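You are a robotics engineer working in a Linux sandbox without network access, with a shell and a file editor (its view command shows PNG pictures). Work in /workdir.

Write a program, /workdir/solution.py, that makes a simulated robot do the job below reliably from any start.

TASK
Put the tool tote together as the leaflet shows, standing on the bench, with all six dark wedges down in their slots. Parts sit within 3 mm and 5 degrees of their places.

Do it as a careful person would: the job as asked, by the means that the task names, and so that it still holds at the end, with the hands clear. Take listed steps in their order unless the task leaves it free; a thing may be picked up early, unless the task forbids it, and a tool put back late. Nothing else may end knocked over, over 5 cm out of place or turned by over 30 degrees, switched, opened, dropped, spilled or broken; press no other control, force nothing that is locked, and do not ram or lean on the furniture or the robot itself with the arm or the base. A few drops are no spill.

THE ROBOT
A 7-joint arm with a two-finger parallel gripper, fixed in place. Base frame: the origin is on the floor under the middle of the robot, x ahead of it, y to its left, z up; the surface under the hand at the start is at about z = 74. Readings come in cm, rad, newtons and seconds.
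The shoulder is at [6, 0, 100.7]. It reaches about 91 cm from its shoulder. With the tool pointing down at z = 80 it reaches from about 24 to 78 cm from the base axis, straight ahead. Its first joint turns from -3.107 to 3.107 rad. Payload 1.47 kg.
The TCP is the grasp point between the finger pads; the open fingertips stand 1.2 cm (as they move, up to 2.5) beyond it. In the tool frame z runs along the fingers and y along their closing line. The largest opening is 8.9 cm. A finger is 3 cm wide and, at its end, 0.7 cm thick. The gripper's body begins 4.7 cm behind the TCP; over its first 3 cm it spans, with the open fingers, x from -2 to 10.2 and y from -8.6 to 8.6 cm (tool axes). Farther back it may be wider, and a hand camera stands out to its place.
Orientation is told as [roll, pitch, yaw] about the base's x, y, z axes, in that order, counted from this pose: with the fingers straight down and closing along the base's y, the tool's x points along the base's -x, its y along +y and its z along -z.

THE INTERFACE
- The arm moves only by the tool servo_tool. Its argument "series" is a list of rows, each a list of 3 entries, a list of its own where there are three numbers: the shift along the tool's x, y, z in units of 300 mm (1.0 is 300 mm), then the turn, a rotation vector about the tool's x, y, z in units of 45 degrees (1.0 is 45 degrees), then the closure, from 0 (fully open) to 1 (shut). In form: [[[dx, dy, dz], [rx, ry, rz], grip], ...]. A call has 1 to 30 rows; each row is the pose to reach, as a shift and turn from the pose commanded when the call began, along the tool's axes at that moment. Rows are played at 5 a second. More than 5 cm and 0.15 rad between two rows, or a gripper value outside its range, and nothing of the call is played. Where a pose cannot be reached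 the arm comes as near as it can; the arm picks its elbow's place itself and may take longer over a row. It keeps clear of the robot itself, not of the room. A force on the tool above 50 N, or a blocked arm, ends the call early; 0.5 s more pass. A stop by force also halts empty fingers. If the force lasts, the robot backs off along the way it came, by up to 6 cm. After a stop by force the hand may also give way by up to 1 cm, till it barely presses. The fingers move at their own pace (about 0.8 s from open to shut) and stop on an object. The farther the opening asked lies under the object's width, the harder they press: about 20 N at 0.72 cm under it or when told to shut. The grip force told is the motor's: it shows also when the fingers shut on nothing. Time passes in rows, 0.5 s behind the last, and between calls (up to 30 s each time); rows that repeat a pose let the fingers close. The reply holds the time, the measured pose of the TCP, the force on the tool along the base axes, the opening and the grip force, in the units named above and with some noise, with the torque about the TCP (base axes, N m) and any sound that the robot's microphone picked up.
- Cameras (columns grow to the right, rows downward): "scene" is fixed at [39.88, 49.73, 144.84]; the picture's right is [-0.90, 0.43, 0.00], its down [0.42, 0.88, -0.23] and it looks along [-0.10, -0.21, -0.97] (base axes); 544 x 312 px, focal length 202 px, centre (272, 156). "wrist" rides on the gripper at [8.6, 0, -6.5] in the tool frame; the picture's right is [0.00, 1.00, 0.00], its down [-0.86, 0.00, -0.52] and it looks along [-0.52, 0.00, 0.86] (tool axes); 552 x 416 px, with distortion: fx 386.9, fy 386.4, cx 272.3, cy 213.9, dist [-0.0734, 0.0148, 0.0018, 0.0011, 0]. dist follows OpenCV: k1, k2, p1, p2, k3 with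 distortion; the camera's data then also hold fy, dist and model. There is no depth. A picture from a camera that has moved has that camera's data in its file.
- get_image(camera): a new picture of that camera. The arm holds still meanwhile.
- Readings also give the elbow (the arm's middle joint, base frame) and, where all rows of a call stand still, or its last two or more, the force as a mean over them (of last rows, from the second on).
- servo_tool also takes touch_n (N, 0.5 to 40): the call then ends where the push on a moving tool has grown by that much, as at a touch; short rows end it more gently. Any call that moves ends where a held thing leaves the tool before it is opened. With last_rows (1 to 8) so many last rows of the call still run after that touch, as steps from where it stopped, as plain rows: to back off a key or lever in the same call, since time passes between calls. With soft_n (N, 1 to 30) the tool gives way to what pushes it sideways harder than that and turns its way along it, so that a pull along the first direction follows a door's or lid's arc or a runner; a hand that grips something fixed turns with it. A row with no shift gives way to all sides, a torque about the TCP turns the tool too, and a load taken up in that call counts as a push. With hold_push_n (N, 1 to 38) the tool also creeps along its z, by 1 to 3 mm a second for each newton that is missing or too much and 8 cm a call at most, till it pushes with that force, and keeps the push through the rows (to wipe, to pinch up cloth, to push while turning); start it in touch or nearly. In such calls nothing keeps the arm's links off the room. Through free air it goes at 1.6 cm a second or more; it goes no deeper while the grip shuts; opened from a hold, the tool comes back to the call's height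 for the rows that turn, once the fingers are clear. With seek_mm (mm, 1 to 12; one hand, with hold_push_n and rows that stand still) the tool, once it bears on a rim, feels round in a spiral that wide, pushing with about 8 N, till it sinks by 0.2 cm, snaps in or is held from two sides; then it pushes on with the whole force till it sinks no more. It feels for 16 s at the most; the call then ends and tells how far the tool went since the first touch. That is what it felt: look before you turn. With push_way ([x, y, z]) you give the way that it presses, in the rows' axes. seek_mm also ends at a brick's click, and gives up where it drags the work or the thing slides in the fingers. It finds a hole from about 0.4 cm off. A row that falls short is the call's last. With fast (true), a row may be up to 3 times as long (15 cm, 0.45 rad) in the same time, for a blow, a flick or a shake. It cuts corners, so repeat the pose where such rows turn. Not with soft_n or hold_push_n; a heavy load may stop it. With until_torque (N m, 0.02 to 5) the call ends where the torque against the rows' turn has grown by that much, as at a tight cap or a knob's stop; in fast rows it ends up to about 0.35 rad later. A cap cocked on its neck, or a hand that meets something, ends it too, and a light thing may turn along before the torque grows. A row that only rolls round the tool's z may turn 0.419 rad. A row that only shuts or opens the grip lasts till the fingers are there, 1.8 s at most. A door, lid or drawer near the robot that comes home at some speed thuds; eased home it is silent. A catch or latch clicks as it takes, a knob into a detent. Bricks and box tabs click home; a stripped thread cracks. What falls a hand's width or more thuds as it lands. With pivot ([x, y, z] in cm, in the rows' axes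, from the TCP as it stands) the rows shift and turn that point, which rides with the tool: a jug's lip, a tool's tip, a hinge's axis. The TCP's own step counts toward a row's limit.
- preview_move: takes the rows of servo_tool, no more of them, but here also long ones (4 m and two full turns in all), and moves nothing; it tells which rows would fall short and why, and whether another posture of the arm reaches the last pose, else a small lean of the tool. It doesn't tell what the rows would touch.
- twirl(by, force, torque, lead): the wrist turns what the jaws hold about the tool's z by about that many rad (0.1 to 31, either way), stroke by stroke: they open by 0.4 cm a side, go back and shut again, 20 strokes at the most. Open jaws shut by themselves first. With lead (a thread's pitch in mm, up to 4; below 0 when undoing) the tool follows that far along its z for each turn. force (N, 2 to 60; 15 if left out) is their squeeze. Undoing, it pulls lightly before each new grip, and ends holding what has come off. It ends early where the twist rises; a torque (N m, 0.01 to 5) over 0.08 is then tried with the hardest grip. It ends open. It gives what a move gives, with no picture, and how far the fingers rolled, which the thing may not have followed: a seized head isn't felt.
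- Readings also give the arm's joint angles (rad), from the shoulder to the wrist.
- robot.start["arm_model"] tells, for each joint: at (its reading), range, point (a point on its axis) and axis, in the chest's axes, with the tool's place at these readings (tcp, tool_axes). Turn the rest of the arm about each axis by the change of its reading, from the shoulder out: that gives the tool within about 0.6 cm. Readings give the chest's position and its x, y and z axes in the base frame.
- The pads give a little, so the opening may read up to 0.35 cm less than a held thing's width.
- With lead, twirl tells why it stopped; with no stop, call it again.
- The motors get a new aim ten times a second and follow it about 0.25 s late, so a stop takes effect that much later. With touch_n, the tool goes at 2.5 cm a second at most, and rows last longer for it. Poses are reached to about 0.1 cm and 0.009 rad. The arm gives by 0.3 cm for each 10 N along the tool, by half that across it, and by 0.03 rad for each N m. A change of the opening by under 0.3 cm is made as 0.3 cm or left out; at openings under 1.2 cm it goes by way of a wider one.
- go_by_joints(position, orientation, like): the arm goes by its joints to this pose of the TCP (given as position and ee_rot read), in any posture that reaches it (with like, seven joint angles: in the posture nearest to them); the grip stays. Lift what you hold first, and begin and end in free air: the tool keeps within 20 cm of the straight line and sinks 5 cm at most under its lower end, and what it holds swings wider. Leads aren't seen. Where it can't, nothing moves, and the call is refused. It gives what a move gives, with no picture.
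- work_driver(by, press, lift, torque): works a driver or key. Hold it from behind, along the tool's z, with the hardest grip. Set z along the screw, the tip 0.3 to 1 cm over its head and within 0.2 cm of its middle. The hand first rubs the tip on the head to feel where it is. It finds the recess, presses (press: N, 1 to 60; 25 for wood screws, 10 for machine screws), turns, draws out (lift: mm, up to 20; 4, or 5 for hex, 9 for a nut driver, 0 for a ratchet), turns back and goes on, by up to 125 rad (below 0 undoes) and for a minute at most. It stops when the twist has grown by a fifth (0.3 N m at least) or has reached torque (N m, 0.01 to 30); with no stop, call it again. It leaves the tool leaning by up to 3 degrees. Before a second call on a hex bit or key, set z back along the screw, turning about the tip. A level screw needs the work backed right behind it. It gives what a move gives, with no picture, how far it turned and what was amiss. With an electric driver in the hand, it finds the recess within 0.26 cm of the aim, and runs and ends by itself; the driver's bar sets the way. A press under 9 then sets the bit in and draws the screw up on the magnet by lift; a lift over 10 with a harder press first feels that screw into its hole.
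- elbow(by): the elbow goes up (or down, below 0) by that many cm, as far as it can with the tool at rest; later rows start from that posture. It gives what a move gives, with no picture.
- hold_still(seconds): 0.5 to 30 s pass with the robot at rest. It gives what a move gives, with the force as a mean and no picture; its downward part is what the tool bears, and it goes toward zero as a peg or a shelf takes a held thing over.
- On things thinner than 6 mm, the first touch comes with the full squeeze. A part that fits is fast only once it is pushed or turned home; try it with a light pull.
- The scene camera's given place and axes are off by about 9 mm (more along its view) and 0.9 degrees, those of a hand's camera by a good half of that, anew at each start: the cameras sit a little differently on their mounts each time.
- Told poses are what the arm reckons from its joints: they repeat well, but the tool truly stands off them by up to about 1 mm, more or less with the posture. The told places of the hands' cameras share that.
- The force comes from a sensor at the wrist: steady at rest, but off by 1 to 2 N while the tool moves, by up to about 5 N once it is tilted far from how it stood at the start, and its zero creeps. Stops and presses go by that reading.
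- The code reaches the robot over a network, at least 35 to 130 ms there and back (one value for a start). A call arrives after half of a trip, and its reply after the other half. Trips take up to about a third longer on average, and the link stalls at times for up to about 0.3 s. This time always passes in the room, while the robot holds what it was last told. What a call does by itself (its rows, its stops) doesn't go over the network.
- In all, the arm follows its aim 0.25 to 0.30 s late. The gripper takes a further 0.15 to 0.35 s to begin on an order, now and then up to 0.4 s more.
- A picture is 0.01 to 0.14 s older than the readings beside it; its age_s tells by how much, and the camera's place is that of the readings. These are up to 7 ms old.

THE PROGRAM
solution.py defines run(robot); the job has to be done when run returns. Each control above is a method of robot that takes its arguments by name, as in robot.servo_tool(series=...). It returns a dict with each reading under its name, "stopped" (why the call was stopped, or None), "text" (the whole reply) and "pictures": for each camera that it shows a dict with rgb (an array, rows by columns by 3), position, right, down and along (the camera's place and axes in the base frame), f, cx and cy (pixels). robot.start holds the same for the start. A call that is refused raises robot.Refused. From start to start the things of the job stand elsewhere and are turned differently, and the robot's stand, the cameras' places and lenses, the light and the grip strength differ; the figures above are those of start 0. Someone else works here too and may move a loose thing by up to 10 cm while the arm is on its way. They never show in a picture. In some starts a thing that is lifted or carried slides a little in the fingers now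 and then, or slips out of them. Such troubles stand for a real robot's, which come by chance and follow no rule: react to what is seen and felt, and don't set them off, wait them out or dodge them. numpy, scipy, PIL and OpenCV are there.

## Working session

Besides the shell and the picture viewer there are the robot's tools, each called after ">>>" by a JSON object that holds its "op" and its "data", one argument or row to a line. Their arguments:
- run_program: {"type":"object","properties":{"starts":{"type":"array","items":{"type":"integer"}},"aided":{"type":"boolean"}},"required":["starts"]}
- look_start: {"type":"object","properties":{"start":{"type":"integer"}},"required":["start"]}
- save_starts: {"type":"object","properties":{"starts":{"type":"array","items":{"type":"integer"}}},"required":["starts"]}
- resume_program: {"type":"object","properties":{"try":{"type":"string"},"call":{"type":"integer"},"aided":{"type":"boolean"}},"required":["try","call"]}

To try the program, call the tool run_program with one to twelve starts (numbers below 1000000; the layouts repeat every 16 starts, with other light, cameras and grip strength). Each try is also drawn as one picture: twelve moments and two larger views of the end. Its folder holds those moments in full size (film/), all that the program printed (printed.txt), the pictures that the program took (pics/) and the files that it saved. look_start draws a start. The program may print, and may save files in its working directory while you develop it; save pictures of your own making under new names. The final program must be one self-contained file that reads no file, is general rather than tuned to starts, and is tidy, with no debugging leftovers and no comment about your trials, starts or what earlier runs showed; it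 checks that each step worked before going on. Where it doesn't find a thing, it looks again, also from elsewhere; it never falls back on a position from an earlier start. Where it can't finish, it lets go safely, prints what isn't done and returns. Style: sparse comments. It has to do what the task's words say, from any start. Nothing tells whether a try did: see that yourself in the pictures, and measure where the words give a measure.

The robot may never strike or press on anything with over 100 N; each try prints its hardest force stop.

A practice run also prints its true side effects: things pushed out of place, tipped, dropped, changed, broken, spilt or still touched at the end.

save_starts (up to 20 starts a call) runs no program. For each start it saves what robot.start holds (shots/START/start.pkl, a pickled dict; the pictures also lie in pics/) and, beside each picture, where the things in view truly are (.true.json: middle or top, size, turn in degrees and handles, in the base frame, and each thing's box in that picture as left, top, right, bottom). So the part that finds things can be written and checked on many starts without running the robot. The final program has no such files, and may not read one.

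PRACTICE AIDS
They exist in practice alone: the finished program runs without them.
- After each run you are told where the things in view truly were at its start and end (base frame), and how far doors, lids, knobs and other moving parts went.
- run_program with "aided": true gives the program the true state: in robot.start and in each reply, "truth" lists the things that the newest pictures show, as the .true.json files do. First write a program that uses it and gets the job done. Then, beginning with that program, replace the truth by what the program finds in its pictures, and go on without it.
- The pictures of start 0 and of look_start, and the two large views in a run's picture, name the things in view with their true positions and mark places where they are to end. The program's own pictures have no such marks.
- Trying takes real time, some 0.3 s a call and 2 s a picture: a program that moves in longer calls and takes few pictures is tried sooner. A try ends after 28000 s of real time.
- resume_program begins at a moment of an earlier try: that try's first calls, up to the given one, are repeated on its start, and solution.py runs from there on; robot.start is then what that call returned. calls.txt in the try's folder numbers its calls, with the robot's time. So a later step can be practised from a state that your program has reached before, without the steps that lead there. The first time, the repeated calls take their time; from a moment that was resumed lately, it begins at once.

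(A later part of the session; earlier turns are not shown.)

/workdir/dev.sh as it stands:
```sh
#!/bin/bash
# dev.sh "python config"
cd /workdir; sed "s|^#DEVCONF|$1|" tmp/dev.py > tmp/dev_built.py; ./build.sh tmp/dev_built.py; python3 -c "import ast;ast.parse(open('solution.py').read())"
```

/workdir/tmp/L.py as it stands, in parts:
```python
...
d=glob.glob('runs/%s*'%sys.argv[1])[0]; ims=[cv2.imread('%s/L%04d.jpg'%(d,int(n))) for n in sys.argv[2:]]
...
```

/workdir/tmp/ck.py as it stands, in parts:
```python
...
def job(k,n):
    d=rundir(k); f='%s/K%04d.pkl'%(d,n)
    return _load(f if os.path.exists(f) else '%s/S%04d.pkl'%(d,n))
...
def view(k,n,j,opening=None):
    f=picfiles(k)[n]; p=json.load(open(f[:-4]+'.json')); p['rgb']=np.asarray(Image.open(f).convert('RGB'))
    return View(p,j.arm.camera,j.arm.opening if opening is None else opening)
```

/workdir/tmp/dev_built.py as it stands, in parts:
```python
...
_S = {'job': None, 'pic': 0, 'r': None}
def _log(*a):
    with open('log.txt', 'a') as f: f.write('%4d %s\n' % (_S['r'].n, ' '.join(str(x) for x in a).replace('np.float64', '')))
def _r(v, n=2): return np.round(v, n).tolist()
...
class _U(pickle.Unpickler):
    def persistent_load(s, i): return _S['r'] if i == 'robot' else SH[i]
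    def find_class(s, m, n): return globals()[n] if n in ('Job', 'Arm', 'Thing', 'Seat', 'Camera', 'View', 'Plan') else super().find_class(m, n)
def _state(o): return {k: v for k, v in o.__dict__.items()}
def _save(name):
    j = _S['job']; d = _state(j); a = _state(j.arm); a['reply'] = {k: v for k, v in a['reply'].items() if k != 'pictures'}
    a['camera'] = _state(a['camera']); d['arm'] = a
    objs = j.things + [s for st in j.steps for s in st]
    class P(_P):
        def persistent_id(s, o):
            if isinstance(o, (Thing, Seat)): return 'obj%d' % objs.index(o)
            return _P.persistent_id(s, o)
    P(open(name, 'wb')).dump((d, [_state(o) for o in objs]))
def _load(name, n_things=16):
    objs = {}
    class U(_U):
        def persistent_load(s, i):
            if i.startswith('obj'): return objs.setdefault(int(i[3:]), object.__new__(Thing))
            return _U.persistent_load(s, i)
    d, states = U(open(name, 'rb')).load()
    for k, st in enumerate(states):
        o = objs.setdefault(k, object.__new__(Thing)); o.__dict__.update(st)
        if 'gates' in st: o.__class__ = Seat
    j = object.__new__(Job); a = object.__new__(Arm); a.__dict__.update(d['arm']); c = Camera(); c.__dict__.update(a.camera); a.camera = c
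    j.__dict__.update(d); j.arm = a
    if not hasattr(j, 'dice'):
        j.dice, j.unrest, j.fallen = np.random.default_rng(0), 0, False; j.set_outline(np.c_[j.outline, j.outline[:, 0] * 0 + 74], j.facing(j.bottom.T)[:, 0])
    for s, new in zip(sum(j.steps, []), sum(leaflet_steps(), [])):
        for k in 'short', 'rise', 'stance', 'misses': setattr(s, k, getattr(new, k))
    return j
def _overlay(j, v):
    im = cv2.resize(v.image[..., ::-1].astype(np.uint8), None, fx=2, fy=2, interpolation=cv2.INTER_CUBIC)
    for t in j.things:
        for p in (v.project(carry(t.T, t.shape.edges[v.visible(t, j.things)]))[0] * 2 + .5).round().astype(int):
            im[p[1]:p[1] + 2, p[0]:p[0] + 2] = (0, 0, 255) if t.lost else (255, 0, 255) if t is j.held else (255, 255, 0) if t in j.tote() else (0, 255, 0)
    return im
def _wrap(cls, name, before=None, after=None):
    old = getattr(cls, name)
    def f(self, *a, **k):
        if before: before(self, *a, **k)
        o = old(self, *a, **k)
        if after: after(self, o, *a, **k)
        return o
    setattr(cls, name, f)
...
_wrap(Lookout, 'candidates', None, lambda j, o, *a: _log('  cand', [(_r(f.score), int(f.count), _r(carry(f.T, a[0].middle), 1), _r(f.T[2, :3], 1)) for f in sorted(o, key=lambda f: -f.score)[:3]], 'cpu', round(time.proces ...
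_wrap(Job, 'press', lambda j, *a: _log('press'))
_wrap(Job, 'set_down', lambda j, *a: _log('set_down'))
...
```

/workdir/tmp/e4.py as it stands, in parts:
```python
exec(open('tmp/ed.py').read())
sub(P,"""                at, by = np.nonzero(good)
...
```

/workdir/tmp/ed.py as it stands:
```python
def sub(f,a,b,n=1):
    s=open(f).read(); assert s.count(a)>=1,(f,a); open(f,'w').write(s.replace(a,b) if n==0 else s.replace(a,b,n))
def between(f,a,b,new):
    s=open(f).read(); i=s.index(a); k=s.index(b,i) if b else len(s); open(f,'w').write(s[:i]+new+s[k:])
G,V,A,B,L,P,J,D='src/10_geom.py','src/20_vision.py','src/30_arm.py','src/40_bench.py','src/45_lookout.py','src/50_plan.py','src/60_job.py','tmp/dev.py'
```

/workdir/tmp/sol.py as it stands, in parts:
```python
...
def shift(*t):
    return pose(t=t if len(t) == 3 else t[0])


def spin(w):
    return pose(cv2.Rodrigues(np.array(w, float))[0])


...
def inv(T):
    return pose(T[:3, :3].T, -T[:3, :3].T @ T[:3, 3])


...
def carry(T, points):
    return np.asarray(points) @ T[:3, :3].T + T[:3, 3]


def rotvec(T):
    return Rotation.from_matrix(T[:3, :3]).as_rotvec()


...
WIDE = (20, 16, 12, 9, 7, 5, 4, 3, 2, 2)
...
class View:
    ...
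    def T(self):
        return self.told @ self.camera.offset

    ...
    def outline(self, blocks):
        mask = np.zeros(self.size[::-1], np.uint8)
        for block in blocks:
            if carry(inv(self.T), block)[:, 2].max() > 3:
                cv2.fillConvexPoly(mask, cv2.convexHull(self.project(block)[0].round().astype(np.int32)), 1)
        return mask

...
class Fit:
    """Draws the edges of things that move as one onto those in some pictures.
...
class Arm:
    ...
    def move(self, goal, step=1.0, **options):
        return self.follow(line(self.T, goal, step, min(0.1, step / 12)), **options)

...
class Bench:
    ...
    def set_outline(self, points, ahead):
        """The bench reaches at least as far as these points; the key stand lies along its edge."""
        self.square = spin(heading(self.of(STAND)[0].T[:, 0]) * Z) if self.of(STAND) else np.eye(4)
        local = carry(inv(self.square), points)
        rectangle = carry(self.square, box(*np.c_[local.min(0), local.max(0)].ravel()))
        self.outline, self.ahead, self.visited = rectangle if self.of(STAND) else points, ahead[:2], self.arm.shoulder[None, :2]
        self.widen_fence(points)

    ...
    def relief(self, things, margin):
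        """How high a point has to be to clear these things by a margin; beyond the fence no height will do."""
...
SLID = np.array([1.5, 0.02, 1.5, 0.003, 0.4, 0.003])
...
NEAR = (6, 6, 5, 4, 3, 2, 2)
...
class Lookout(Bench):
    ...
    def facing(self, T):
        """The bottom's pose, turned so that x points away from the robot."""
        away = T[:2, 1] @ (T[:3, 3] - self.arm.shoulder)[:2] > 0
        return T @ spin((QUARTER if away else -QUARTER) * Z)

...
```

```bash
cd /workdir && cat src/20_vision.py; cat tmp/ck.py tmp/a8.py tmp/L.py
```

```text
# ---------------------------------------------------------------- vision

CAMERA = pose(Rotation.from_matrix([[0, -0.8558, -0.5172], [1, 0, 0], [0, -0.5172, 0.8558]]).as_matrix(),
              (8.63, 0, -6.41))
# Mean and spread of log(R/G), log(G/B) and log(G), counted from the bench's colour.
TONES = {
    'bench': [((0, 0, 0), (.02, .022, .2)), ((.02, .03, -.55), (.025, .035, .3))],
    'grey': [((-.035, -.12, -.2), (.04, .05, .8))],
    'paper': [((-.045, -.1, .33), (.025, .035, .15))],
    'beech': [((.14, .165, .09), (.02, .027, .16)), ((.17, .21, -.55), (.045, .06, .35))],
    'cherry': [((.28, .22, -.2), (.035, .04, .22)), ((.35, .31, -.7), (.06, .08, .45))],
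    'pine': [((.02, .063, .27), (.02, .02, .14)), ((.075, .145, -.35), (.035, .05, .27)),
             ((.14, .19, -.45), (.04, .04, .2))],
    'walnut': [((.2, .06, -.87), (.03, .03, .18)), ((.22, .14, -1.2), (.06, .07, .33))],
    'deal': [((.07, .175, .2), (.025, .027, .14)), ((.16, .32, -.55), (.05, .09, .35))],
}
WIDE = (20, 16, 12, 9, 7, 5, 4, 3, 2, 2)
ON_BENCH = np.array([3, 3, 0.02, 0.0005, 0.0005, 0.5])


def tip_reach(opening):
    return np.interp(opening, [0, 1.2, 2.7, 4.5, 6.7, 8.9], [2.45, 2.42, 2.36, 2.2, 1.8, 1.2])


def finger_blocks(opening, margin=0.0):
    y, tip, m = opening / 2, tip_reach(opening), margin
    return np.array(mirrored([box(-1.5 - m, 1.5 + m, y - m / 3, y + 0.75 + m, tip - 1.9, tip + m),
                              box(-1.5 - m, 1.5 + m, y - m / 3, y + 1.35 + m, -4.7, tip - 1.8 + m)], Y))


def sample(image, uv):
    flat = np.asarray(uv, np.float32).reshape(-1, 2)
    pad = -len(flat) % 512
    grid = np.r_[flat, np.zeros((pad, 2), np.float32)].reshape(-1, 512, 2)
    out = cv2.remap(image, grid, None, cv2.INTER_LINEAR, borderMode=cv2.BORDER_REPLICATE)
    return out.reshape(-1, *image.shape[2:])[:len(flat)].reshape(*uv.shape[:-1], *image.shape[2:])


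def tone_shares(colour, burnt):
    """How well each pixel suits each tone. Where a channel is burnt out, its colour is only a lower bound."""
    like = dict.fromkeys(TONES, 0)
    for tone, modes in TONES.items():
        for mean, spread in modes:
            off = (colour - np.float32(mean)) / np.float32(spread)
            off[burnt & (off < 0)] = 0
            like[tone] += (1 + np.einsum('ijk,ijk->ij', off, off) / 4) ** -4 / np.float32(np.prod(spread) ** 0.5)
    ground = like['bench'] + like['grey']
    rivals = 0.15 * (sum(like.values()) - ground)
    return {tone: l / (l + 0.01 + rivals + (ground - l if tone in ('bench', 'grey') else ground - 0.15 * l))
            for tone, l in like.items()}


class Camera:
    """What is learnt about a camera: how it sits on its mount and how it shows the bench."""

    def __init__(self):
        self.offset, self.bench = np.eye(4), None


class View:
    def __init__(self, picture, camera, opening=None):
        self.camera, self.opening = camera, opening
        axes = np.c_[picture['right'], picture['down'], picture['along']]
        self.told = pose(Rotation.from_matrix(axes).as_matrix(), picture['position'])
        self.tool = self.told @ inv(CAMERA)
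        self.focal = np.array([picture['f'], picture.get('fy', picture['f'])])
        self.centre = np.array([picture['cx'], picture['cy']]) - 0.5
        self.dist = picture.get('dist', np.zeros(5))
        rgb = np.asarray(picture['rgb'], np.float32)
        self.size = np.array(rgb.shape[1::-1])
        self.image = cv2.GaussianBlur(rgb, (0, 0), 0.6)
        log = np.log(cv2.GaussianBlur(rgb, (0, 0), 1.0) + 4)
        self.colour = np.dstack([log[..., 0] - log[..., 1], log[..., 1] - log[..., 2], log[..., 1]])
        self.shares = None

    @property
    def T(self):
        return self.told @ self.camera.offset

    def tone(self, name):
        if self.shares is None:
            colour = self.colour - self.camera.bench
            plain = (np.abs(colour) < [0.025, 0.03, 0.7]).all(2)
            if plain.mean() > 0.1:
                colour[..., 2] -= np.clip(np.percentile(colour[plain, 2], 60), -0.3, 0.3)
            self.shares = tone_shares(colour, self.image[..., [0, 1, 1]] > 250)
            self.shares['paper'] = cv2.morphologyEx(  # the drawings on it count as paper
                self.shares['paper'], cv2.MORPH_CLOSE, cv2.getStructuringElement(cv2.MORPH_CROSS, (91, 91)))
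        return self.shares[name]

    def project(self, points):
        c = carry(inv(self.T), points)
        depth = np.maximum(c[..., 2], 1)
        x, y = c[..., 0] / depth, c[..., 1] / depth
        k1, k2, p1, p2, k3 = self.dist
        r2 = np.minimum(x * x + y * y, 2)
        gain = 1 + r2 * (k1 + r2 * (k2 + r2 * k3))
        uv = np.stack([x * gain + 2 * p1 * x * y + p2 * (r2 + 2 * x * x),
                       y * gain + p1 * (r2 + 2 * y * y) + 2 * p2 * x * y], -1) * self.focal + self.centre
        return uv, (c[..., 2] > 3) & (uv > 4).all(-1) & (uv < self.size - 5).all(-1)

    def outline(self, blocks):
        mask = np.zeros(self.size[::-1], np.uint8)
        for block in blocks:
            if carry(inv(self.T), block)[:, 2].max() > 3:
                cv2.fillConvexPoly(mask, cv2.convexHull(self.project(block)[0].round().astype(np.int32)), 1)
        return mask

    def fingers(self):
        return [] if self.opening is None else carry(self.tool, finger_blocks(self.opening, 0.15))

    def visible(self, thing, others):
        """Indices of the edge points that this picture can show."""
        shape, T, eye = thing.shape, thing.T, self.T[:3, 3]
        index = np.nonzero(norm(carry(T, shape.edges) - eye) < shape.range)[0]
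        index = index[self.project(carry(T, shape.edges[index]))[1]]
        lifted = shape.edges + 0.05 * shape.outward
        if len(index):
            index = index[~hidden(shape.normals, shape.offsets, lifted[index], carry(inv(T), eye))]
        if len(index) and self.opening is not None:
            index = index[~hidden(*planes(self.fingers()), carry(T, lifted[index]), eye)]
        ray = carry(T, shape.middle) - eye
        for other in others:
            k = np.clip((other.middle - eye) @ ray / (ray @ ray), 0, 1)
            near = norm(eye + k * ray - other.middle) < other.shape.radius + k * shape.radius + 1
            if len(index) and near and other is not thing:
                back = inv(other.T)
                index = index[~hidden(other.shape.normals, other.shape.offsets,
                                      carry(back @ T, lifted[index]), carry(back, eye))]
        return index

    def match(self, shape, T, index, span):
        """Seeks each edge point across its edge: offset (px), weight, slope (px per cm), support, rim."""
        points, along, outward = carry(T, shape.edges[index]), *(
            v[index] @ T[:3, :3].T for v in (shape.along, shape.outward))
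        rays = points - self.T[:3, 3]
        across = unit(np.cross(rays, along))
        across *= np.where((across * outward).sum(1) < 0, -1, 1)[:, None]
        rim = np.abs((unit(np.cross(across, along)) * outward).sum(1)) < shape.sharpness[index]
        uv, framed = self.project(points)
        tangent = unit(self.project(points + 0.02 * along)[0] - uv)
        normal = tangent[:, ::-1] * [1, -1]
        gain = ((self.project(points + 0.02 * across)[0] - uv) * normal).sum(1) / 0.02
        normal *= np.sign(gain)[:, None]
        steps = np.arange(-span - 2.5, span + 2.6, 0.5)
        spots = uv[:, None] + normal[:, None] * steps[:, None]
        profile = sum(sample(self.image, spots + k * tangent[:, None]) for k in (-1.5, 0, 1.5)) / 3
        slope = norm(profile[:, 5:-3] - profile[:, 3:-5]) / np.sqrt(profile[:, 4:-4].mean(2) / 120 + 0.1)
        tone = sample(self.tone(shape.tone), spots)
        inner, outer, steps = tone[:, :-8], tone[:, 8:], steps[4:-4]
        fitting = np.where(rim[:, None], (0.15 + 0.85 * inner) * (1 - 0.6 * outer),
                           0.15 + 0.85 * np.minimum(inner, outer))
        if span > 6:  # from afar only the outline can be told from other edges
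            fitting = rim[:, None] * np.clip(1.6 * inner, 0, 1) * np.clip(1 - 1.6 * outer, 0, 1)
        merit = slope / (slope + 15) * fitting * np.exp(-0.5 * (steps / (0.6 * span)) ** 2)
        merit = merit[:, 1:-1] * ((slope[:, 1:-1] > slope[:, :-2]) & (slope[:, 1:-1] >= slope[:, 2:]))
        i, j = np.arange(len(index)), merit.argmax(1) + 1
        a, b, c = slope[i, j - 1], slope[i, j], slope[i, j + 1]
        found = framed & (merit.max(1) > 0)
        offset = np.where(found, steps[j] + 0.25 * (a - c) / np.minimum(a - 2 * b + c, -1e-6), span)
        weight = found * np.clip(b / 20, 0, 1) ** 2 * np.clip(fitting[i, j] * 2.5, 0, 1)
        support = found * np.clip((b - 3) / 7, 0, 1) * np.exp(-0.5 * (offset / 0.9) ** 2)
        support *= np.clip(0.2 + 2 * inner[i, j], 0, 1)
        shaded = outward[:, 2] < -0.4  # lower edges merge with the shadow
        weight *= np.where(shaded, 0.3, 1) / (1 + (offset / ((0.7 if span > 6 else 0.3) * span)) ** 2) ** 2
        return offset, weight, across * np.abs(gain)[:, None], support, rim & ~shaded


class Fit:
    """Draws the edges of things that move as one onto those in some pictures.

    spread holds what is known beforehand: three shifts and three turns, about the axes of the pose `about`.
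    """

    def __init__(self, things, views, others, spread=ON_BENCH, about=None, spans=(6, 5, 4, 3, 2, 2), move=np.eye(4)):
        about = shift(things[0].T[:3, 3]) if about is None else about
        others = [other for other in others if other not in things]
        back, stiffness = inv(about), np.diag(np.asarray(spread, float) ** -2)
        for step, span in enumerate(spans):
            if step in (0, len(spans) - 2):
                group = [Thing(thing.shape, move @ thing.T) for thing in things]
                seen = [(view, thing, view.visible(moved, others + group))
                        for view in views for thing, moved in zip(things, group)]
            so_far = back @ move @ about
            H, g = stiffness.copy(), -stiffness @ np.r_[so_far[:3, 3], rotvec(so_far)]
            support, rims = [np.zeros(0)], [np.zeros(0, bool)]
            for view, thing, index in seen:
                if len(index) > 3:
                    offset, weight, slope, good, rim = view.match(thing.shape, move @ thing.T, index, span)
                    slope = slope @ about[:3, :3]
                    J = np.c_[slope, np.cross(carry(back @ move @ thing.T, thing.shape.edges[index]), slope)]
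                    H += J.T @ (J * weight[:, None])
                    g += J.T @ (weight * offset)
                    support.append(good)
                    rims.append(rim)
            change = np.linalg.solve(H, g)
            move = rigid(about @ shift(change[:3]) @ spin(change[3:]) @ back @ move)
        support, rims = np.concatenate(support), np.concatenate(rims)
        self.move, self.T = move, rigid(move @ things[0].T)
        self.count, self.total = rims.sum(), support.sum()
        self.score = support[rims].sum() / (self.count + 3)
        self.merit = self.total * self.score


def bench_colour(colours):
    """The commonest warm colour among these."""
    colours = colours[(colours[:, 0] > -0.05) & (colours[:, 1] > 0.02)]
    colours = colours[::max(1, len(colours) // 1500)] / [0.015, 0.02, 0.25]
    near = norm(colours[:, None] - colours) < 1.5
    return np.float32(np.median(colours[near[near.sum(1).argmax()]], 0) * [0.015, 0.02, 0.25])


def calibrate(camera, things, views, spans):
    """Fits the camera's offset together with the things' places. Returns how far the bench's height moved."""
    rise = 0.0
    for span in spans:
        n = 7 + 3 * len(things)
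        H, g = np.diag(np.r_[[4.0] * 3, [1e4] * 3, 4.0, np.ones(n - 7)]), np.zeros(n)
        for view, (k, thing) in itertools.product(views, enumerate(things)):
            index = view.visible(thing, things)
            if len(index) < 10:
                continue
            offset, weight, slope, _, _ = view.match(thing.shape, thing.T, index, span)
            points = carry(thing.T, thing.shape.edges[index])
            local = slope @ view.T[:3, :3]
            J = np.zeros((len(index), n))
            J[:, :7] = np.c_[-local, -np.cross(carry(inv(view.T), points), local), slope[:, 2]]
            J[:, 7 + 3 * k:10 + 3 * k] = np.c_[slope[:, :2], np.cross(points - thing.T[:3, 3], slope)[:, 2]]
            H += J.T @ (J * weight[:, None])
            g += J.T @ (weight * offset)
        change = np.linalg.solve(H, g)
        camera.offset = camera.offset @ shift(change[:3]) @ spin(change[3:6])
        for thing, (x, y, turn) in zip(things, change[7:].reshape(-1, 3)):
            thing.T = shift(x, y, change[6]) @ spin_about(thing.T[:3, 3], turn * Z) @ thing.T
        rise += change[6]
    return rise


def floor_grid(low, high, cell):
    return np.stack(np.meshgrid(*(np.arange(a, b, cell) for a, b in zip(low, high))), -1)


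def at_height(grid, z):
    return np.concatenate([grid, np.full((*grid.shape[:-1], 1), z)], -1)


def same_both_ways(shape, T):
    return any(abs(rotvec(T @ twin @ inv(T))[2]) > 3 for twin in shape.twins)


def template_peaks(shape, rest, evidence, grid, allowed, count):
    """Allowed places on the grid where slices of the resting shape agree with evidence(height)."""
    cell = grid[0, 1, 0] - grid[0, 0, 0]
    hull = carry(rest, shape.hull)
    top, reach = hull[:, 2].max(), norm(hull[:, :2]).max()
    half = int((reach + 1.5) / cell) + 1
    patch = floor_grid([-half * cell] * 2, [(half + 0.5) * cell] * 2, cell / 2)[:4 * half + 1, :4 * half + 1]
    layers = []
    for z in [top - 0.1, 0.55 * top, 0.2 * top][:3 if top > 2 else 1]:
        solid = shape.inside(carry(inv(rest), at_height(patch, z))).astype(np.float32)
        ring = cv2.dilate(solid, np.ones((2 * int(2 / cell) + 1,) * 2)) - cv2.dilate(solid, np.ones((3, 3)))
        kernel = solid / solid.sum() - (0.3 if layers else 0.7) * ring / ring.sum()
        layers.append((kernel * (0.5 if layers else 1), evidence(z)))
    halves = same_both_ways(shape, rest) or top > 5
    turns = np.arange(0, np.pi if halves else 2 * np.pi, min(0.26, 1.0 / reach))
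    best, best_turn = np.full(grid.shape[:2], -9, np.float32), np.zeros(grid.shape[:2])
    for turn in turns:
        warp = cv2.getRotationMatrix2D((2 * half, 2 * half), -np.degrees(turn), 1)
        score = 0
        for kernel, layer in layers:
            turned = cv2.blur(cv2.warpAffine(kernel, warp, kernel.shape), (3, 3))[::2, ::2] * 4
            score = score + cv2.filter2D(layer, -1, turned, borderType=cv2.BORDER_CONSTANT)
        best_turn[score > best] = turn
        best = np.maximum(best, score)
    best *= allowed * 2 / (len(layers) + 1)
    peaks = []
    for _ in range(count):
        cell_index = np.unravel_index(best.argmax(), best.shape)
        peaks.append((best[cell_index], shift(*grid[cell_index], 0) @ spin(best_turn[cell_index] * Z) @ rest))
        best[norm(grid - grid[cell_index]) < max(1.5, 0.4 * reach)] = -9
    return peaks


def evidence_for(shape, views, others, grid, level):
    """How far the pictures agree that the shape's colour is at some height over the grid."""
    maps = []
    for view in views:
        free = 1 - view.outline(view.fingers()).astype(np.float32)
        for other in others:
            covered = cv2.dilate(view.outline(carry(other.T, other.shape.blocks)), np.ones((5, 5)))
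            free *= 1 - covered * (1 if other.shape is LEAFLET else np.minimum(1, 3 * view.tone(other.shape.tone)))
        maps.append(np.dstack([free * view.tone(shape.tone), free]))

    def evidence(z):
        total = np.zeros((*grid.shape[:2], 2))
        for view, both in zip(views, maps):
            uv, framed = view.project(at_height(grid, level + z))
            total = total + sample(both, uv) * framed[..., None]
        return (total[..., 0] / (total[..., 1] + 0.4)).astype(np.float32)

    return evidence


def turned_round(shape, T):
    return spin_about(carry(T, shape.middle), np.pi * Z) @ T


def best_facing(shape, fit, views, others):
    """Some things look much the same both ways round: takes the way that shows more of their edges."""
    if same_both_ways(shape, fit.T):
        return fit
    spans = (3, 2, 2) if fit.score > 0.7 else WIDE
    other_way = Fit([Thing(shape, turned_round(shape, fit.T))], views, others, spans=spans)
    return max(fit, other_way, key=lambda f: f.total)


def overlap(shape, T, other):
    return other.shape.inside(carry(inv(other.T) @ T, shape.skin)).mean()


def tumbled_poses(shape, views, others, spot, radius, count=5):
    """Poses at any height and any way up in which the shape fills a space that has its colour in the pictures."""
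    cell, reach, dice = 0.25 if shape is WEDGE else 0.4, radius + shape.radius, np.random.default_rng(0)
    grid = floor_grid(spot[:2] - reach, spot[:2] + reach, cell)
    evidence = evidence_for(shape, views, others, grid, spot[2])
    space = np.pad(np.array([evidence((k + 0.5) * cell).T for k in range(int(22 / cell))]).transpose(1, 2, 0) ** 3, 1)
    origin = np.r_[grid[0, 0] - cell, spot[2] - cell / 2]
    cells = np.argwhere(space > 0.1)
    for other in others:
        near = cells[norm(origin + cells * cell - other.middle) < other.shape.radius]
        space[tuple(near[other.shape.inside(carry(inv(other.T), origin + near * cell))].T)] = 0
    cells = np.argwhere(space >= 0.5 * space.max())
    points = 0.95 * (dice.permutation(shape.skin)[:60] - shape.middle)

    def filled(middles, turns):
        index = ((middles[:, None] + points @ turns.transpose(0, 2, 1) - origin) / cell).round().astype(int)
        return space[tuple(np.clip(index, 0, np.array(space.shape) - 1).T)].mean(0)

    middles, turns = origin + dice.choice(cells, 20000) * cell, Rotation.random(20000, dice).as_matrix()
    scores = filled(middles, turns)
    for step in np.geomspace(1.2, 0.1, 80):
        keep = np.argsort(-scores)[:400]
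        middles, turns, scores = middles[keep], turns[keep], scores[keep]
        sways = dice.normal(0, step, (400, 3)) / np.maximum(1, norm(np.cross(points[:, None], np.eye(3))).max(0))
        moved = middles + dice.normal(0, step / 2, (400, 3)), turns @ Rotation.from_rotvec(sways).as_matrix()
        better = filled(*moved) > scores
        middles[better], turns[better] = moved[0][better], moved[1][better]
        scores = filled(middles, turns)
    found = []
    for k in np.argsort(-scores):
        T = pose(turns[k], middles[k]) @ shift(-shape.middle)
        if len(found) < count and all(norm(carry(T @ twin, shape.hull) - carry(other, shape.hull)).max() > 1
                                      for other in found for twin in shape.twins):
            found.append(T)
    return found


def search(shape, views, others, spot, radius, rests):
    """Fits of the shape where it may rest within radius of a spot and at its height, best first."""
    reach = radius + shape.radius + 2
    grid = floor_grid(spot[:2] - reach, spot[:2] + reach, 0.3 if shape is WEDGE else 0.4)
    evidence = functools.lru_cache(None)(evidence_for(shape, views, others, grid, spot[2]))
    allowed, fits = norm(grid - spot[:2]) < radius, []
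    count = 12 if len(rests) == 1 else 3
    peaks = [peak for rest in rests for peak in template_peaks(shape, rest, evidence, grid, allowed, count)]
    for merit, T in sorted(peaks, key=lambda peak: -peak[0]):
        if merit > 0.12:
            fit = best_facing(shape, Fit([Thing(shape, shift(spot[2] * Z) @ T)], views, others, spans=WIDE), views, others)
            if fit.count > 20 and all(overlap(shape, fit.T, other) < 0.1 for other in others):
                fits.append(fit)
                if fit.score > 0.8 and len(rests) == 1:
                    break
    return sorted(fits, key=lambda f: -f.score)


def leaflet_pose(views, frame):
    """The leaflet's pose behind the frame, where its face covers the paper in the pictures best, or None."""
    x, up = np.array(list(itertools.product((0, 3, 8, 14, 18, 20.3, 21.7, 24), (-3, -0.7, 0.7, 3, 7, 12, 18)))).T
    points = np.concatenate(mirrored([np.c_[x, -9.75 + 0.5 * up, np.maximum(0, 0.866 * up)]], X))
    inside = np.tile((x < 21) & (up > 0), 2)
    T, size = frame @ shift(28, 0, 0) @ spin(-QUARTER * Z), np.array([24, 14, 0.5])
    for counts in (25, 17, 11), (7, 7, 7), (7, 7, 7):
        steps = itertools.product(*(np.linspace(-most, most, n) for most, n in zip(size, counts)))
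        poses = np.array([T @ shift(u, v, 0) @ spin(turn * Z) for u, v, turn in steps])
        paper = seen = 0
        for view in views:
            uv, framed = view.project(points @ poses[:, :3, :3].transpose(0, 2, 1) + poses[:, None, :3, 3])
            framed = framed * (1 - sample(view.outline(view.fingers()), uv))
            paper, seen = paper + framed * sample(view.tone('paper'), uv), seen + framed
        share = (paper + 0.1) / (seen + 0.3)
        scores = share[:, inside].mean(1) - share[:, ~inside].mean(1)
        T, size = poses[scores.argmax()], 3 * size / (np.array(counts) - 1)
    return Fit([Thing(LEAFLET, T)], views, [], spans=WIDE).T if scores.max() > 0.35 else None
# load checkpoints and pictures of a run
import sys,glob,json,os
src=open('/workdir/solution.py').read(); exec(src)
from PIL import Image
class _Fake: n=0
_S['r']=_Fake(); _log=lambda *a:print(*a)
def rundir(k): return glob.glob('/workdir/runs/%s*'%k)[0]
def job(k,n):
    d=rundir(k); f='%s/K%04d.pkl'%(d,n)
    return _load(f if os.path.exists(f) else '%s/S%04d.pkl'%(d,n))
def picfiles(k):
    d=rundir(k); calls=[l.split() for l in open(d+'/calls.txt')]
    ns=[int(c[0]) for c in calls if 'get_image' in c]; fs=sorted(glob.glob(d+'/pics/*.png'),key=lambda f:int(os.path.basename(f).split('_')[0]))
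    return dict(zip(ns[::-1],fs[::-1]))
def view(k,n,j,opening=None):
    f=picfiles(k)[n]; p=json.load(open(f[:-4]+'.json')); p['rgb']=np.asarray(Image.open(f).convert('RGB'))
    return View(p,j.arm.camera,j.arm.opening if opening is None else opening)
# replay track_held over a run's looks
exec(open('tmp/ck.py').read())
import re
run,lo,hi=sys.argv[1],int(sys.argv[2]),int(sys.argv[3])
ns=[int(l.split()[0]) for l in open(rundir(run)+'/log.txt') if ' look held' in l]
fh=None;last=None
for n in ns:
    if not lo<=n<=hi: continue
    j=job(run,n); v=view(run,n,j); old=j.hold
    if fh is None or last!=(j.things.index(j.held), j.origin.tobytes()): fh=j.first_hold; h=j.hold; f0=fh
    last=(j.things.index(j.held), j.origin.tobytes())
    j.first_hold,j.hold=fh,h; t=time.time(); j.track_held(v); t=time.time()-t; fh,h=j.first_hold,j.hold
    f=Fit([j.held],[v],j.things,IN_HAND/100,v.tool,(2,2))
    d=lambda H:(_r((H@inv(f0)@shift(0,0,1.5))[:3,3]-1.5*Z),_r(rotvec(H@inv(f0)),3))
    print(n,j.held.shape.name,'%.2f/%d'%(f.score,f.count),'new',*d(h),'old',*d(old),'%.1fs'%t)
import sys,cv2,glob,numpy as np
d=glob.glob('runs/%s*'%sys.argv[1])[0]; ims=[cv2.imread('%s/L%04d.jpg'%(d,int(n))) for n in sys.argv[2:]]
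if len(ims)>1: ims=[cv2.resize(i,None,fx=.72,fy=.72,interpolation=cv2.INTER_AREA) for i in ims]; ims+=[ims[0]*0]*(len(ims)%2); ims=[np.hstack(ims[i:i+2]) for i in range(0,len(ims),2)]
cv2.imwrite('tmp/v.png',np.vstack(ims))
```

```bash
cd /workdir && export OMP_NUM_THREADS=1 && cat > tmp/e5.py <<'EOF'
exec(open('tmp/ed.py').read())
sub(D,"('Job', 'Arm', 'Thing', 'Seat', 'Camera', 'View', 'Plan')","('Job', 'Arm', 'Thing', 'Seat', 'Camera', 'View', 'Plan', 'Chart')")
sub(D,"a['camera'] = _state(a['camera']); d['arm'] = a","a['camera'] = _state(a['camera']); d['arm'] = a; d['skyline'] = None")
sub(D,"""    if not hasattr(j, 'dice'):
        j.dice, j.unrest, j.fallen = np.random.default_rng(0), 0, False; j.set_outline(np.c_[j.outline, j.outline[:, 0] * 0 + 74], j.facing(j.bottom.T)[:, 0])
""","""    if not hasattr(j, 'square'):
        j.set_outline(np.c_[j.outline[:, :2], j.outline[:, 0] * 0 + 74], j.facing(j.bottom.T)[:, 0])
    j.skyline = j.relief(j.things, 7)
""")
sub(D,"_wrap(Job, 'press',","""_wrap(Job, 'drag', lambda j, t: _log('drag', t.shape.name, _r(t.middle, 1)))
_wrap(Job, 'pass_ledge', lambda j, s: _log('pass_ledge'))
_wrap(Bench, 'low_way', None, lambda j, o, *a: _S.update(low=o))
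_wrap(Bench, 'route', lambda j, *a: _S.update(low='-'), lambda j, o, *a: j.held and _log('  route', 'short' if _S['low'] == '-' else 'NONE' if _S['low'] is None else 'low' if (o[0] + o[1])[0] is _S['low'][0] else 'OLD', len(o[0]), len(o[1]), 'top', _r(max(carry(T @ j.hold, j.held.shape.hull)[:, 2].min() for T in o[0] + o[1]) - j.level, 1)))
_wrap(Job, 'press',""")
EOF
python3 tmp/e5.py && ./dev.sh "MAX_TROUBLE=6" && grep -n -B12 -A12 "^ 169 look" runs/024_start208/log.txt | cut -c1-200; python3 tmp/L.py 024_start208 165 169
```

```text
46- 144 look held 0.73/237 d[0.03, 0.06, 0.0] r[0.005, 0.003, 0.002] left 1.39 miss [[0.1, -0.1, -0.9], [-0.1, -0.1, -0.6]] rot [0.005, -0.007, 0.005] tote 0.90/86 [51.66, 35.27, 73.84]  
47- 146 look held 0.73/234 d[0.05, 0.06, 0.0] r[0.006, 0.002, 0.0] left 0.25 miss [[0.1, -0.2, -1.0], [-0.1, -0.2, -0.7]] rot [0.006, -0.008, 0.005] tote 0.90/104 [51.67, 35.26, 73.84]  
48- 154   creep True steps 7 of 0.7 F [0.4, 0.5, 0.8, 0.8, 1.0, 1.5, 1.4, 1.4]
49- 157 look  tote 0.88/109 [51.98, 34.93, 73.84]  
50- 157 check True False [-0.0, 0.02, 0.0] [0.0, -0.0, 0.002]
51- 157 == next end done 1 clock 371.2 cpu 90
52- 157 take end [72.5, 29.3, 82.0] G [0.0, 0.25, 15.52] tilt 0.26 w 1.4 goal 0.0
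53- 161 look  tote 0.92/42 [51.98, 34.93, 73.84]  
54- 164 look held 0.84/260 d[0.04, 0.03, -0.05] r[0.001, 0.001, 0.002] tote 0.70/25 [51.98, 34.93, 73.84]  
55- 164   opening 1.4
56- 166   ! servo_tool stopped in row 5: the force on the tool changed by as much as was asked; the commanded pose now lies on the row's line, as far along as the tool got []
57- 168 TROUBLE stopped on the way
58: 169 look held 0.29/260 d[0.04, 0.03, -0.05] r[0.001, 0.001, 0.002] left 5.80 miss [[-0.0, 0.6, 50.7], [0.0, 0.6, 50.5]] rot [0.003, 0.002, 0.002] tote 0.90/108 [52.01, 34.97, 73.84]  
59- 169 set_down
60- 171   ! servo_tool stopped in row 7: the held thing left the tool; the commanded pose is now the measured one []
61- 172 TROUBLE the end slipped out
62- 172 == next end done 1 clock 405.5 cpu 94
63- 172 find end [38.2, 51.7, 100.5]
64- 183   cand [(0.84, 370, [43.9, 45.7, 82.0], [0.0, -0.0, 1.0]), (0.31, 271, [29.9, 63.2, 75.1], [1.0, -0.0, -0.1]), (0.26, 203, [29.7, 63.3, 75.1], [-1.0, -0.0, -0.1])] cpu 101
65- 183   found [43.9, 45.7, 82.0] up [0.0, -0.0, 1.0]
66- 183 TROUBLE the end cannot be moved
67- 183 == next end done 1 clock 440.6 cpu 103
68- 183 TROUBLE the end cannot be moved
69- 183 == next end done 1 clock 440.6 cpu 104
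70- 183 TROUBLE the end cannot be moved[ WARN:0@0.012] global loadsave.cpp:275 findDecoder imread_('runs/024_start208/L0165.jpg'): can't open/read file: check file path/integrity
Traceback (most recent call last):
  File "/workdir/tmp/L.py", line 3, in <module>
    if len(ims)>1: ims=[cv2.resize(i,None,fx=.72,fy=.72,interpolation=cv2.INTER_AREA) for i in ims]; ims+=[ims[0]*0]*(len(ims)%2); ims=[np.hstack(ims[i:i+2]) for i in range(0,len(ims),2)]
                        ~~~~~~~~~~^^^^^^^^^^^^^^^^^^^^^^^^^^^^^^^^^^^^^^^^^^^^^^^^^^^
cv2.error: OpenCV(4.12.0) /io/opencv/modules/imgproc/src/resize.cpp:4208: error: (-215:Assertion failed) !ssize.empty() in function 'resize'
```

```bash
cd /workdir && python3 tmp/L.py 024_start208 164 169
```

```text
(no output)
```

View /workdir/tmp/v.png

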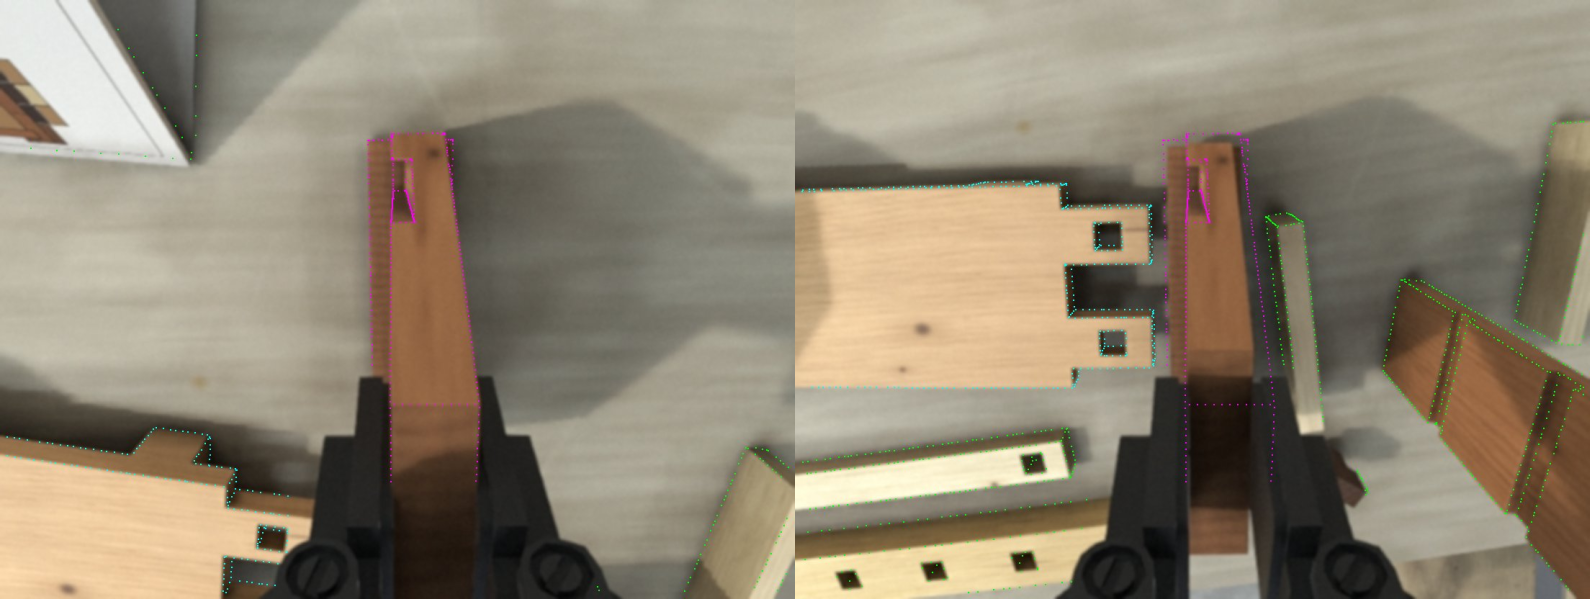

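```bash
cd /workdir && export OMP_NUM_THREADS=1 && cat > tmp/a10.py <<'EOF'
exec(open('tmp/ck.py').read())
j=job('024_start208',169); v=view('024_start208',169,j); t=j.held; pads=v.tool@shift(0,0,1.5); t.T=v.tool@j.first_hold
rows=[]
t0=time.time()
for x,z,turn in itertools.product((0,-0.7,0.7),(0,0.9,1.8,2.6),(0,-0.15,0.15,-0.35,0.35)):
    f=Fit([t],[v],j.things,SLID,pads,WIDE,pads@shift(x,0,z)@spin(turn*Y)@inv(pads)); d=inv(pads)@f.move@pads
    rows.append((round(f.merit),_r(f.score),f.count,(x,z,turn),_r(d[:3,3]),_r(rotvec(d),3)))
print(time.time()-t0)
for r in sorted(rows,key=lambda r:-r[0])[:12]: print(r)
EOF
python3 tmp/a10.py; grep -h "look held" runs/024_start*/log.txt | sed 's/.*held \([0-9.]*\)\/.*/\1/' | awk '{b=int($1*10); c[b]++} END{for(i=0;i<10;i++) print i, c[i]}'
```

```text
3.67777681350708
(69, 0.48, np.int64(284), (0, 2.6, 0), [0.04, -0.05, 2.19], [-0.005, -0.058, -0.005])
(68, 0.48, np.int64(273), (-0.7, 2.6, 0), [0.08, -0.06, 2.16], [-0.005, -0.054, -0.006])
(66, 0.48, np.int64(279), (0, 0.9, 0), [-0.01, -0.06, 2.22], [-0.004, -0.045, -0.006])
(60, 0.41, np.int64(298), (0, 0, 0), [0.02, -0.05, 2.37], [-0.003, -0.028, -0.007])
(53, 0.38, np.int64(249), (-0.7, 0, 0), [-0.69, -0.02, 1.57], [-0.001, 0.021, -0.004])
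(51, 0.4, np.int64(273), (-0.7, 0.9, 0), [-0.12, -0.03, 2.77], [-0.002, -0.039, -0.004])
(47, 0.34, np.int64(273), (0, 0.9, -0.35), [-0.1, -0.05, 1.84], [-0.004, -0.101, -0.005])
(47, 0.35, np.int64(257), (-0.7, 1.8, -0.15), [-0.11, -0.04, 1.98], [-0.003, -0.105, -0.005])
(45, 0.34, np.int64(272), (-0.7, 0.9, -0.35), [-0.17, -0.04, 1.81], [-0.003, -0.089, -0.005])
(45, 0.34, np.int64(347), (0.7, 1.8, -0.15), [0.6, -0.07, 1.74], [-0.004, -0.159, -0.006])
(44, 0.33, np.int64(275), (-0.7, 0, -0.15), [-0.17, -0.04, 1.93], [-0.003, -0.094, -0.005])
(43, 0.32, np.int64(296), (-0.7, 1.8, -0.35), [-0.24, -0.04, 1.88], [-0.003, -0.079, -0.005])
0 
1 
2 3
3 5
4 20
5 73
6 96
7 181
8 328
9 55
```

```bash
cd /workdir && export OMP_NUM_THREADS=1 && cat > tmp/a10.py <<'EOF'
exec(open('tmp/ck.py').read())
j=job('024_start208',169); v=view('024_start208',169,j); t=j.held; pads=v.tool@shift(0,0,1.5); t.T=v.tool@j.first_hold
f=Fit([t],[v],j.things,SLID,pads,WIDE,pads@shift(0,0,2.2)@spin(-.05*Y)@inv(pads)); T0=t.T; t.T=f.T
ims=[_overlay(j,v)]
for sp in SLID, np.array([1.5,.1,1.5,.03,.4,.03]), np.array([1.5,.3,1.5,.1,.4,.1]):
  for spans in NEAR,WIDE:
    g=Fit([t],[v],j.things,sp,pads,spans); d=inv(pads)@g.T@inv(T0)@pads
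    print(_r(g.score),g.count,_r(d[:3,3]),_r(rotvec(d),3))
t.T=g.T; ims.append(_overlay(j,v)); print(j.arm.opening)
cv2.imwrite('tmp/v.png',np.hstack([i[100:832,380:800] for i in ims]))
EOF
python3 tmp/a10.py
```

```text
0.48 282 [0.2, -0.06, 2.01] [-0.006, -0.159, -0.01]
0.39 334 [1.04, -0.14, 1.43] [-0.008, -0.159, -0.015]
0.48 282 [0.21, -0.04, 2.01] [-0.006, -0.159, -0.015]
0.39 313 [1.27, -0.14, 1.26] [-0.01, -0.16, -0.04]
0.48 282 [0.21, -0.04, 2.01] [-0.006, -0.159, -0.015]
0.38 312 [1.29, -0.13, 1.25] [-0.01, -0.16, -0.043]
1.4
```

View /workdir/tmp/v.png

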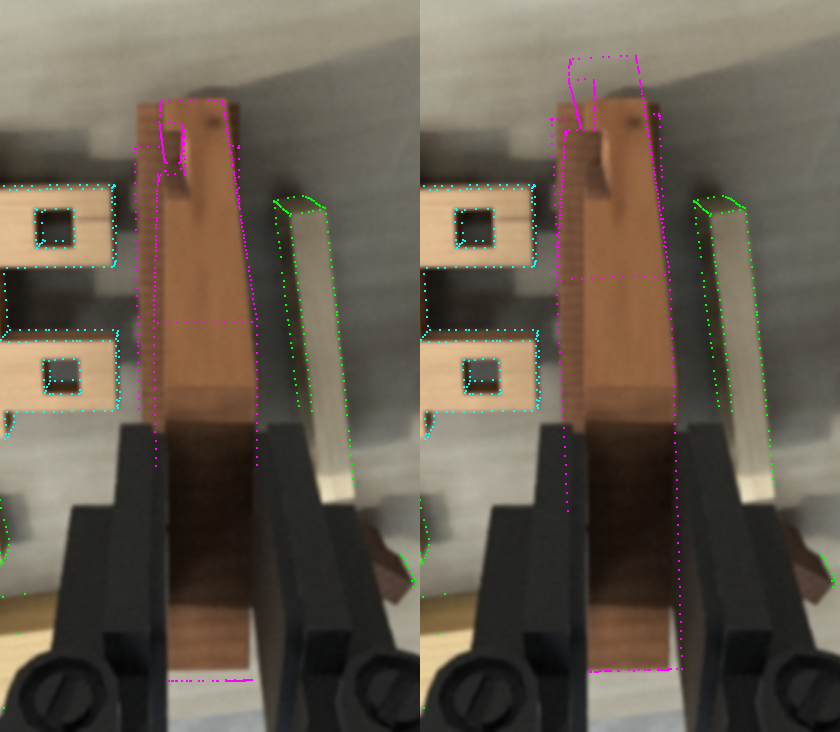

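```bash
cd /workdir && grep -E "look held 0\.[0-3]|look held 0\.4[0-4]" runs/024_start*/log.txt | cut -c1-130; echo; for d in runs/024_start*; do awk -v d=$d '/take /{w=$3} /look held/{ match($0,/d\[[^]]*\]/); s=substr($0,RSTART+2,RLENGTH-3); split(s,a,", "); match($0,/r\[[^]]*\]/); t=substr($0,RSTART+2,RLENGTH-3); split(t,b,", "); if ((a[1]^2+a[3]^2>0.09 || b[2]^2>0.003) && last!=n) {print d,$1,w,$4,s,"|",t; last=n} } /take /{n++}' $d/log.txt; done
```

```text
runs/024_start200/log.txt: 191 look held 0.39/18 d[0.04, 0.01, -0.02] r[-0.001, 0.002, 0.0] left 2.48 miss [[0.1, -0.4, 0.0]] rot 
runs/024_start201/log.txt: 297 look held 0.43/19 d[-0.33, 0.02, -0.0] r[-0.001, 0.024, -0.0] left 1.80 miss [[-0.4, 0.3, 0.0]] rot
runs/024_start201/log.txt: 318 look held 0.42/31 d[-0.35, 0.0, 0.13] r[-0.0, 0.039, -0.0] left 2.40 miss [[-0.2, 0.4, 0.0]] rot [0
runs/024_start201/log.txt: 326 look held 0.21/25 d[-0.35, 0.0, 0.13] r[-0.0, 0.039, -0.0] left 1.88 miss [[0.1, 0.3, 0.0]] rot [0.
runs/024_start201/log.txt: 347 look held 0.37/50 d[-0.08, 0.01, -0.05] r[-0.001, -0.002, -0.0] left 2.84 miss [[-15.6, -0.1, 0.0]]
runs/024_start201/log.txt: 349 look held 0.26/50 d[-0.08, 0.01, -0.05] r[-0.001, -0.002, -0.0] left 2.57 miss [[-0.0, 0.3, 0.0]] r
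runs/024_start201/log.txt: 359 look held 0.32/44 d[-0.08, 0.01, -0.05] r[-0.001, -0.002, -0.0] left 1.67 miss [[-0.1, 0.3, 0.0]] r
runs/024_start203/log.txt: 193 look held 0.38/17 d[-0.06, -0.0, -0.12] r[0.0, -0.002, 0.0] left 2.37 miss [[0.8, -0.2, 0.0]] rot [
runs/024_start203/log.txt: 246 look held 0.42/58 d[-0.22, -0.01, 0.03] r[0.001, 0.029, 0.0] left 2.37 miss [[0.2, -0.6, 0.0]] rot 
runs/024_start204/log.txt: 178 look held 0.42/80 d[-0.05, 0.01, -0.04] r[-0.0, -0.003, -0.0] left 2.40 miss [[-0.6, 0.6, 0.0]] rot
runs/024_start204/log.txt: 207 look held 0.41/72 d[-0.05, 0.0, -0.1] r[-0.0, 0.0, 0.0] left 2.34 miss [[-0.6, -0.2, 0.0]] rot [-0.
runs/024_start204/log.txt: 214 look held 0.43/68 d[-0.04, -0.01, -0.1] r[0.0, 0.0, 0.0] left 1.84 miss [[-0.6, -0.3, 0.0]] rot [-0
runs/024_start206/log.txt: 306 look held 0.36/42 d[0.08, 0.01, -0.08] r[-0.001, 0.006, -0.0] left 1.78 miss [[0.2, 0.2, 0.0]] rot 
runs/024_start206/log.txt: 335 look held 0.44/51 d[0.0, 0.01, 0.1] r[-0.001, 0.0, 0.0] left 1.78 miss [[0.3, -0.6, 0.0]] rot [0.00
runs/024_start208/log.txt: 169 look held 0.29/260 d[0.04, 0.03, -0.05] r[0.001, 0.001, 0.002] left 5.80 miss [[-0.0, 0.6, 50.7], [
runs/024_start209/log.txt: 665 look held 0.41/88 d[-0.01, -0.03, -0.09] r[-0.001, 0.002, -0.001] left 14.86 miss [[-0.1, 0.2, -3.8

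runs/024_start200 599 handle 0.60/99 0.0, 0.02, -0.76 | 0.001, 0.059, -0.002
runs/024_start201 281 wedge 0.88/59 -0.46, 0.01, 0.12 | -0.001, 0.013, -0.0
runs/024_start201 312 wedge 0.87/57 -0.36, 0.01, 0.12 | -0.001, 0.039, 0.0
runs/024_start201 640 handle 0.63/108 0.01, -0.01, -0.26 | -0.0, -0.075, -0.001
runs/024_start203 201 wedge 0.51/49 0.11, -0.01, -0.29 | 0.001, 0.009, -0.0
runs/024_start203 228 wedge 0.52/52 0.31, 0.01, -0.36 | -0.001, 0.011, 0.0
runs/024_start203 254 wedge 0.51/45 0.34, -0.01, -0.33 | 0.001, 0.009, -0.0
runs/024_start203 283 wedge 0.50/53 0.25, -0.0, -0.29 | 0.0, 0.033, -0.0
runs/024_start203 534 handle 0.65/218 -1.13, -0.01, 0.54 | -0.01, 0.03, -0.033
runs/024_start203 555 handle 0.78/131 0.56, -0.0, 0.02 | 0.0, -0.004, -0.002
runs/024_start205 318 wedge 0.74/57 0.19, -0.03, -0.27 | 0.002, 0.019, 0.0
runs/024_start205 426 side 0.69/77 1.22, -0.01, -1.14 | -0.001, 0.401, -0.001
runs/024_start206 67 wedge 0.79/67 -0.31, 0.01, 0.16 | -0.002, 0.02, 0.001
runs/024_start206 111 wedge 0.77/64 -0.37, -0.01, 0.21 | 0.002, 0.034, -0.0
runs/024_start207 57 wedge 0.80/73 -0.31, 0.0, 0.21 | -0.0, 0.019, 0.0
runs/024_start207 310 wedge 0.72/86 -0.24, -0.0, 0.36 | -0.0, -0.002, 0.0
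runs/024_start207 476 divider 0.92/128 0.06, 0.01, 0.48 | -0.0, -0.002, 0.002
runs/024_start207 803 wedge 0.84/125 0.38, -0.0, -0.2 | 0.0, -0.178, -0.0
runs/024_start208 64 divider 0.85/95 0.06, 0.03, -0.34 | 0.002, -0.014, 0.002
runs/024_start208 99 side 0.82/172 0.2, 0.03, 0.23 | -0.002, -0.01, 0.003
runs/024_start208 217 end 0.74/301 0.15, 0.05, -0.29 | 0.005, -0.016, -0.0
```

```bash
cd /workdir && export OMP_NUM_THREADS=1 && cat > tmp/a10.py <<'EOF'
exec(open('tmp/ck.py').read())
j=job('024_start208',169); v=view('024_start208',169,j); t=j.held; pads=v.tool@shift(0,0,1.5); t.T=v.tool@j.first_hold
rows=[]
t0=time.time()
for spans in WIDE,(12,9,7,5,4,3,2,2):
 rows=[]
 for z,turn in itertools.product((0,0.6,1.2,1.8,2.4,3.0),(0,-0.12,0.12,-0.3,0.3)):
    f=Fit([t],[v],j.things,SLID,pads,spans,shift(-z*Z)@pads@spin(turn*Y)@inv(pads)); d=inv(pads)@f.move@pads
    rows.append((round(f.merit),_r(f.score),f.count,(z,turn),_r(d[:3,3]),_r(rotvec(d),3)))
 print(time.time()-t0)
 for r in sorted(rows,key=lambda r:-r[0])[:6]: print(r)
EOF
python3 tmp/a10.py
```

```text
1.926405906677246
(72, 0.42, np.int64(314), (0.6, 0), [-0.13, -0.04, 2.41], [-0.003, -0.043, -0.005])
(71, 0.49, np.int64(283), (2.4, 0), [0.09, -0.06, 2.15], [-0.005, -0.054, -0.006])
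(70, 0.48, np.int64(283), (3.0, 0), [0.09, -0.06, 2.15], [-0.005, -0.052, -0.006])
(60, 0.41, np.int64(298), (0, 0), [0.02, -0.05, 2.37], [-0.003, -0.028, -0.007])
(60, 0.46, np.int64(266), (1.2, 0), [-0.02, -0.03, 2.63], [-0.003, -0.062, -0.005])
(39, 0.31, np.int64(274), (0.6, -0.3), [-0.01, -0.06, 1.73], [-0.004, -0.113, -0.006])
3.306089162826538
(245, 0.84, np.int64(271), (0.6, -0.3), [-0.72, 0.02, 2.72], [-0.002, -0.03, 0.002])
(235, 0.83, np.int64(235), (2.4, 0), [-0.8, 0.03, 2.77], [-0.0, -0.012, 0.002])
(234, 0.82, np.int64(269), (1.2, -0.12), [-0.69, 0.02, 2.7], [-0.002, -0.033, 0.002])
(233, 0.83, np.int64(235), (3.0, 0), [-0.79, 0.03, 2.77], [-0.0, -0.013, 0.002])
(230, 0.79, np.int64(237), (0, -0.12), [-0.81, 0.03, 2.65], [-0.0, -0.008, 0.002])
(230, 0.8, np.int64(237), (0.6, 0), [-0.81, 0.03, 2.65], [-0.0, -0.008, 0.002])
```

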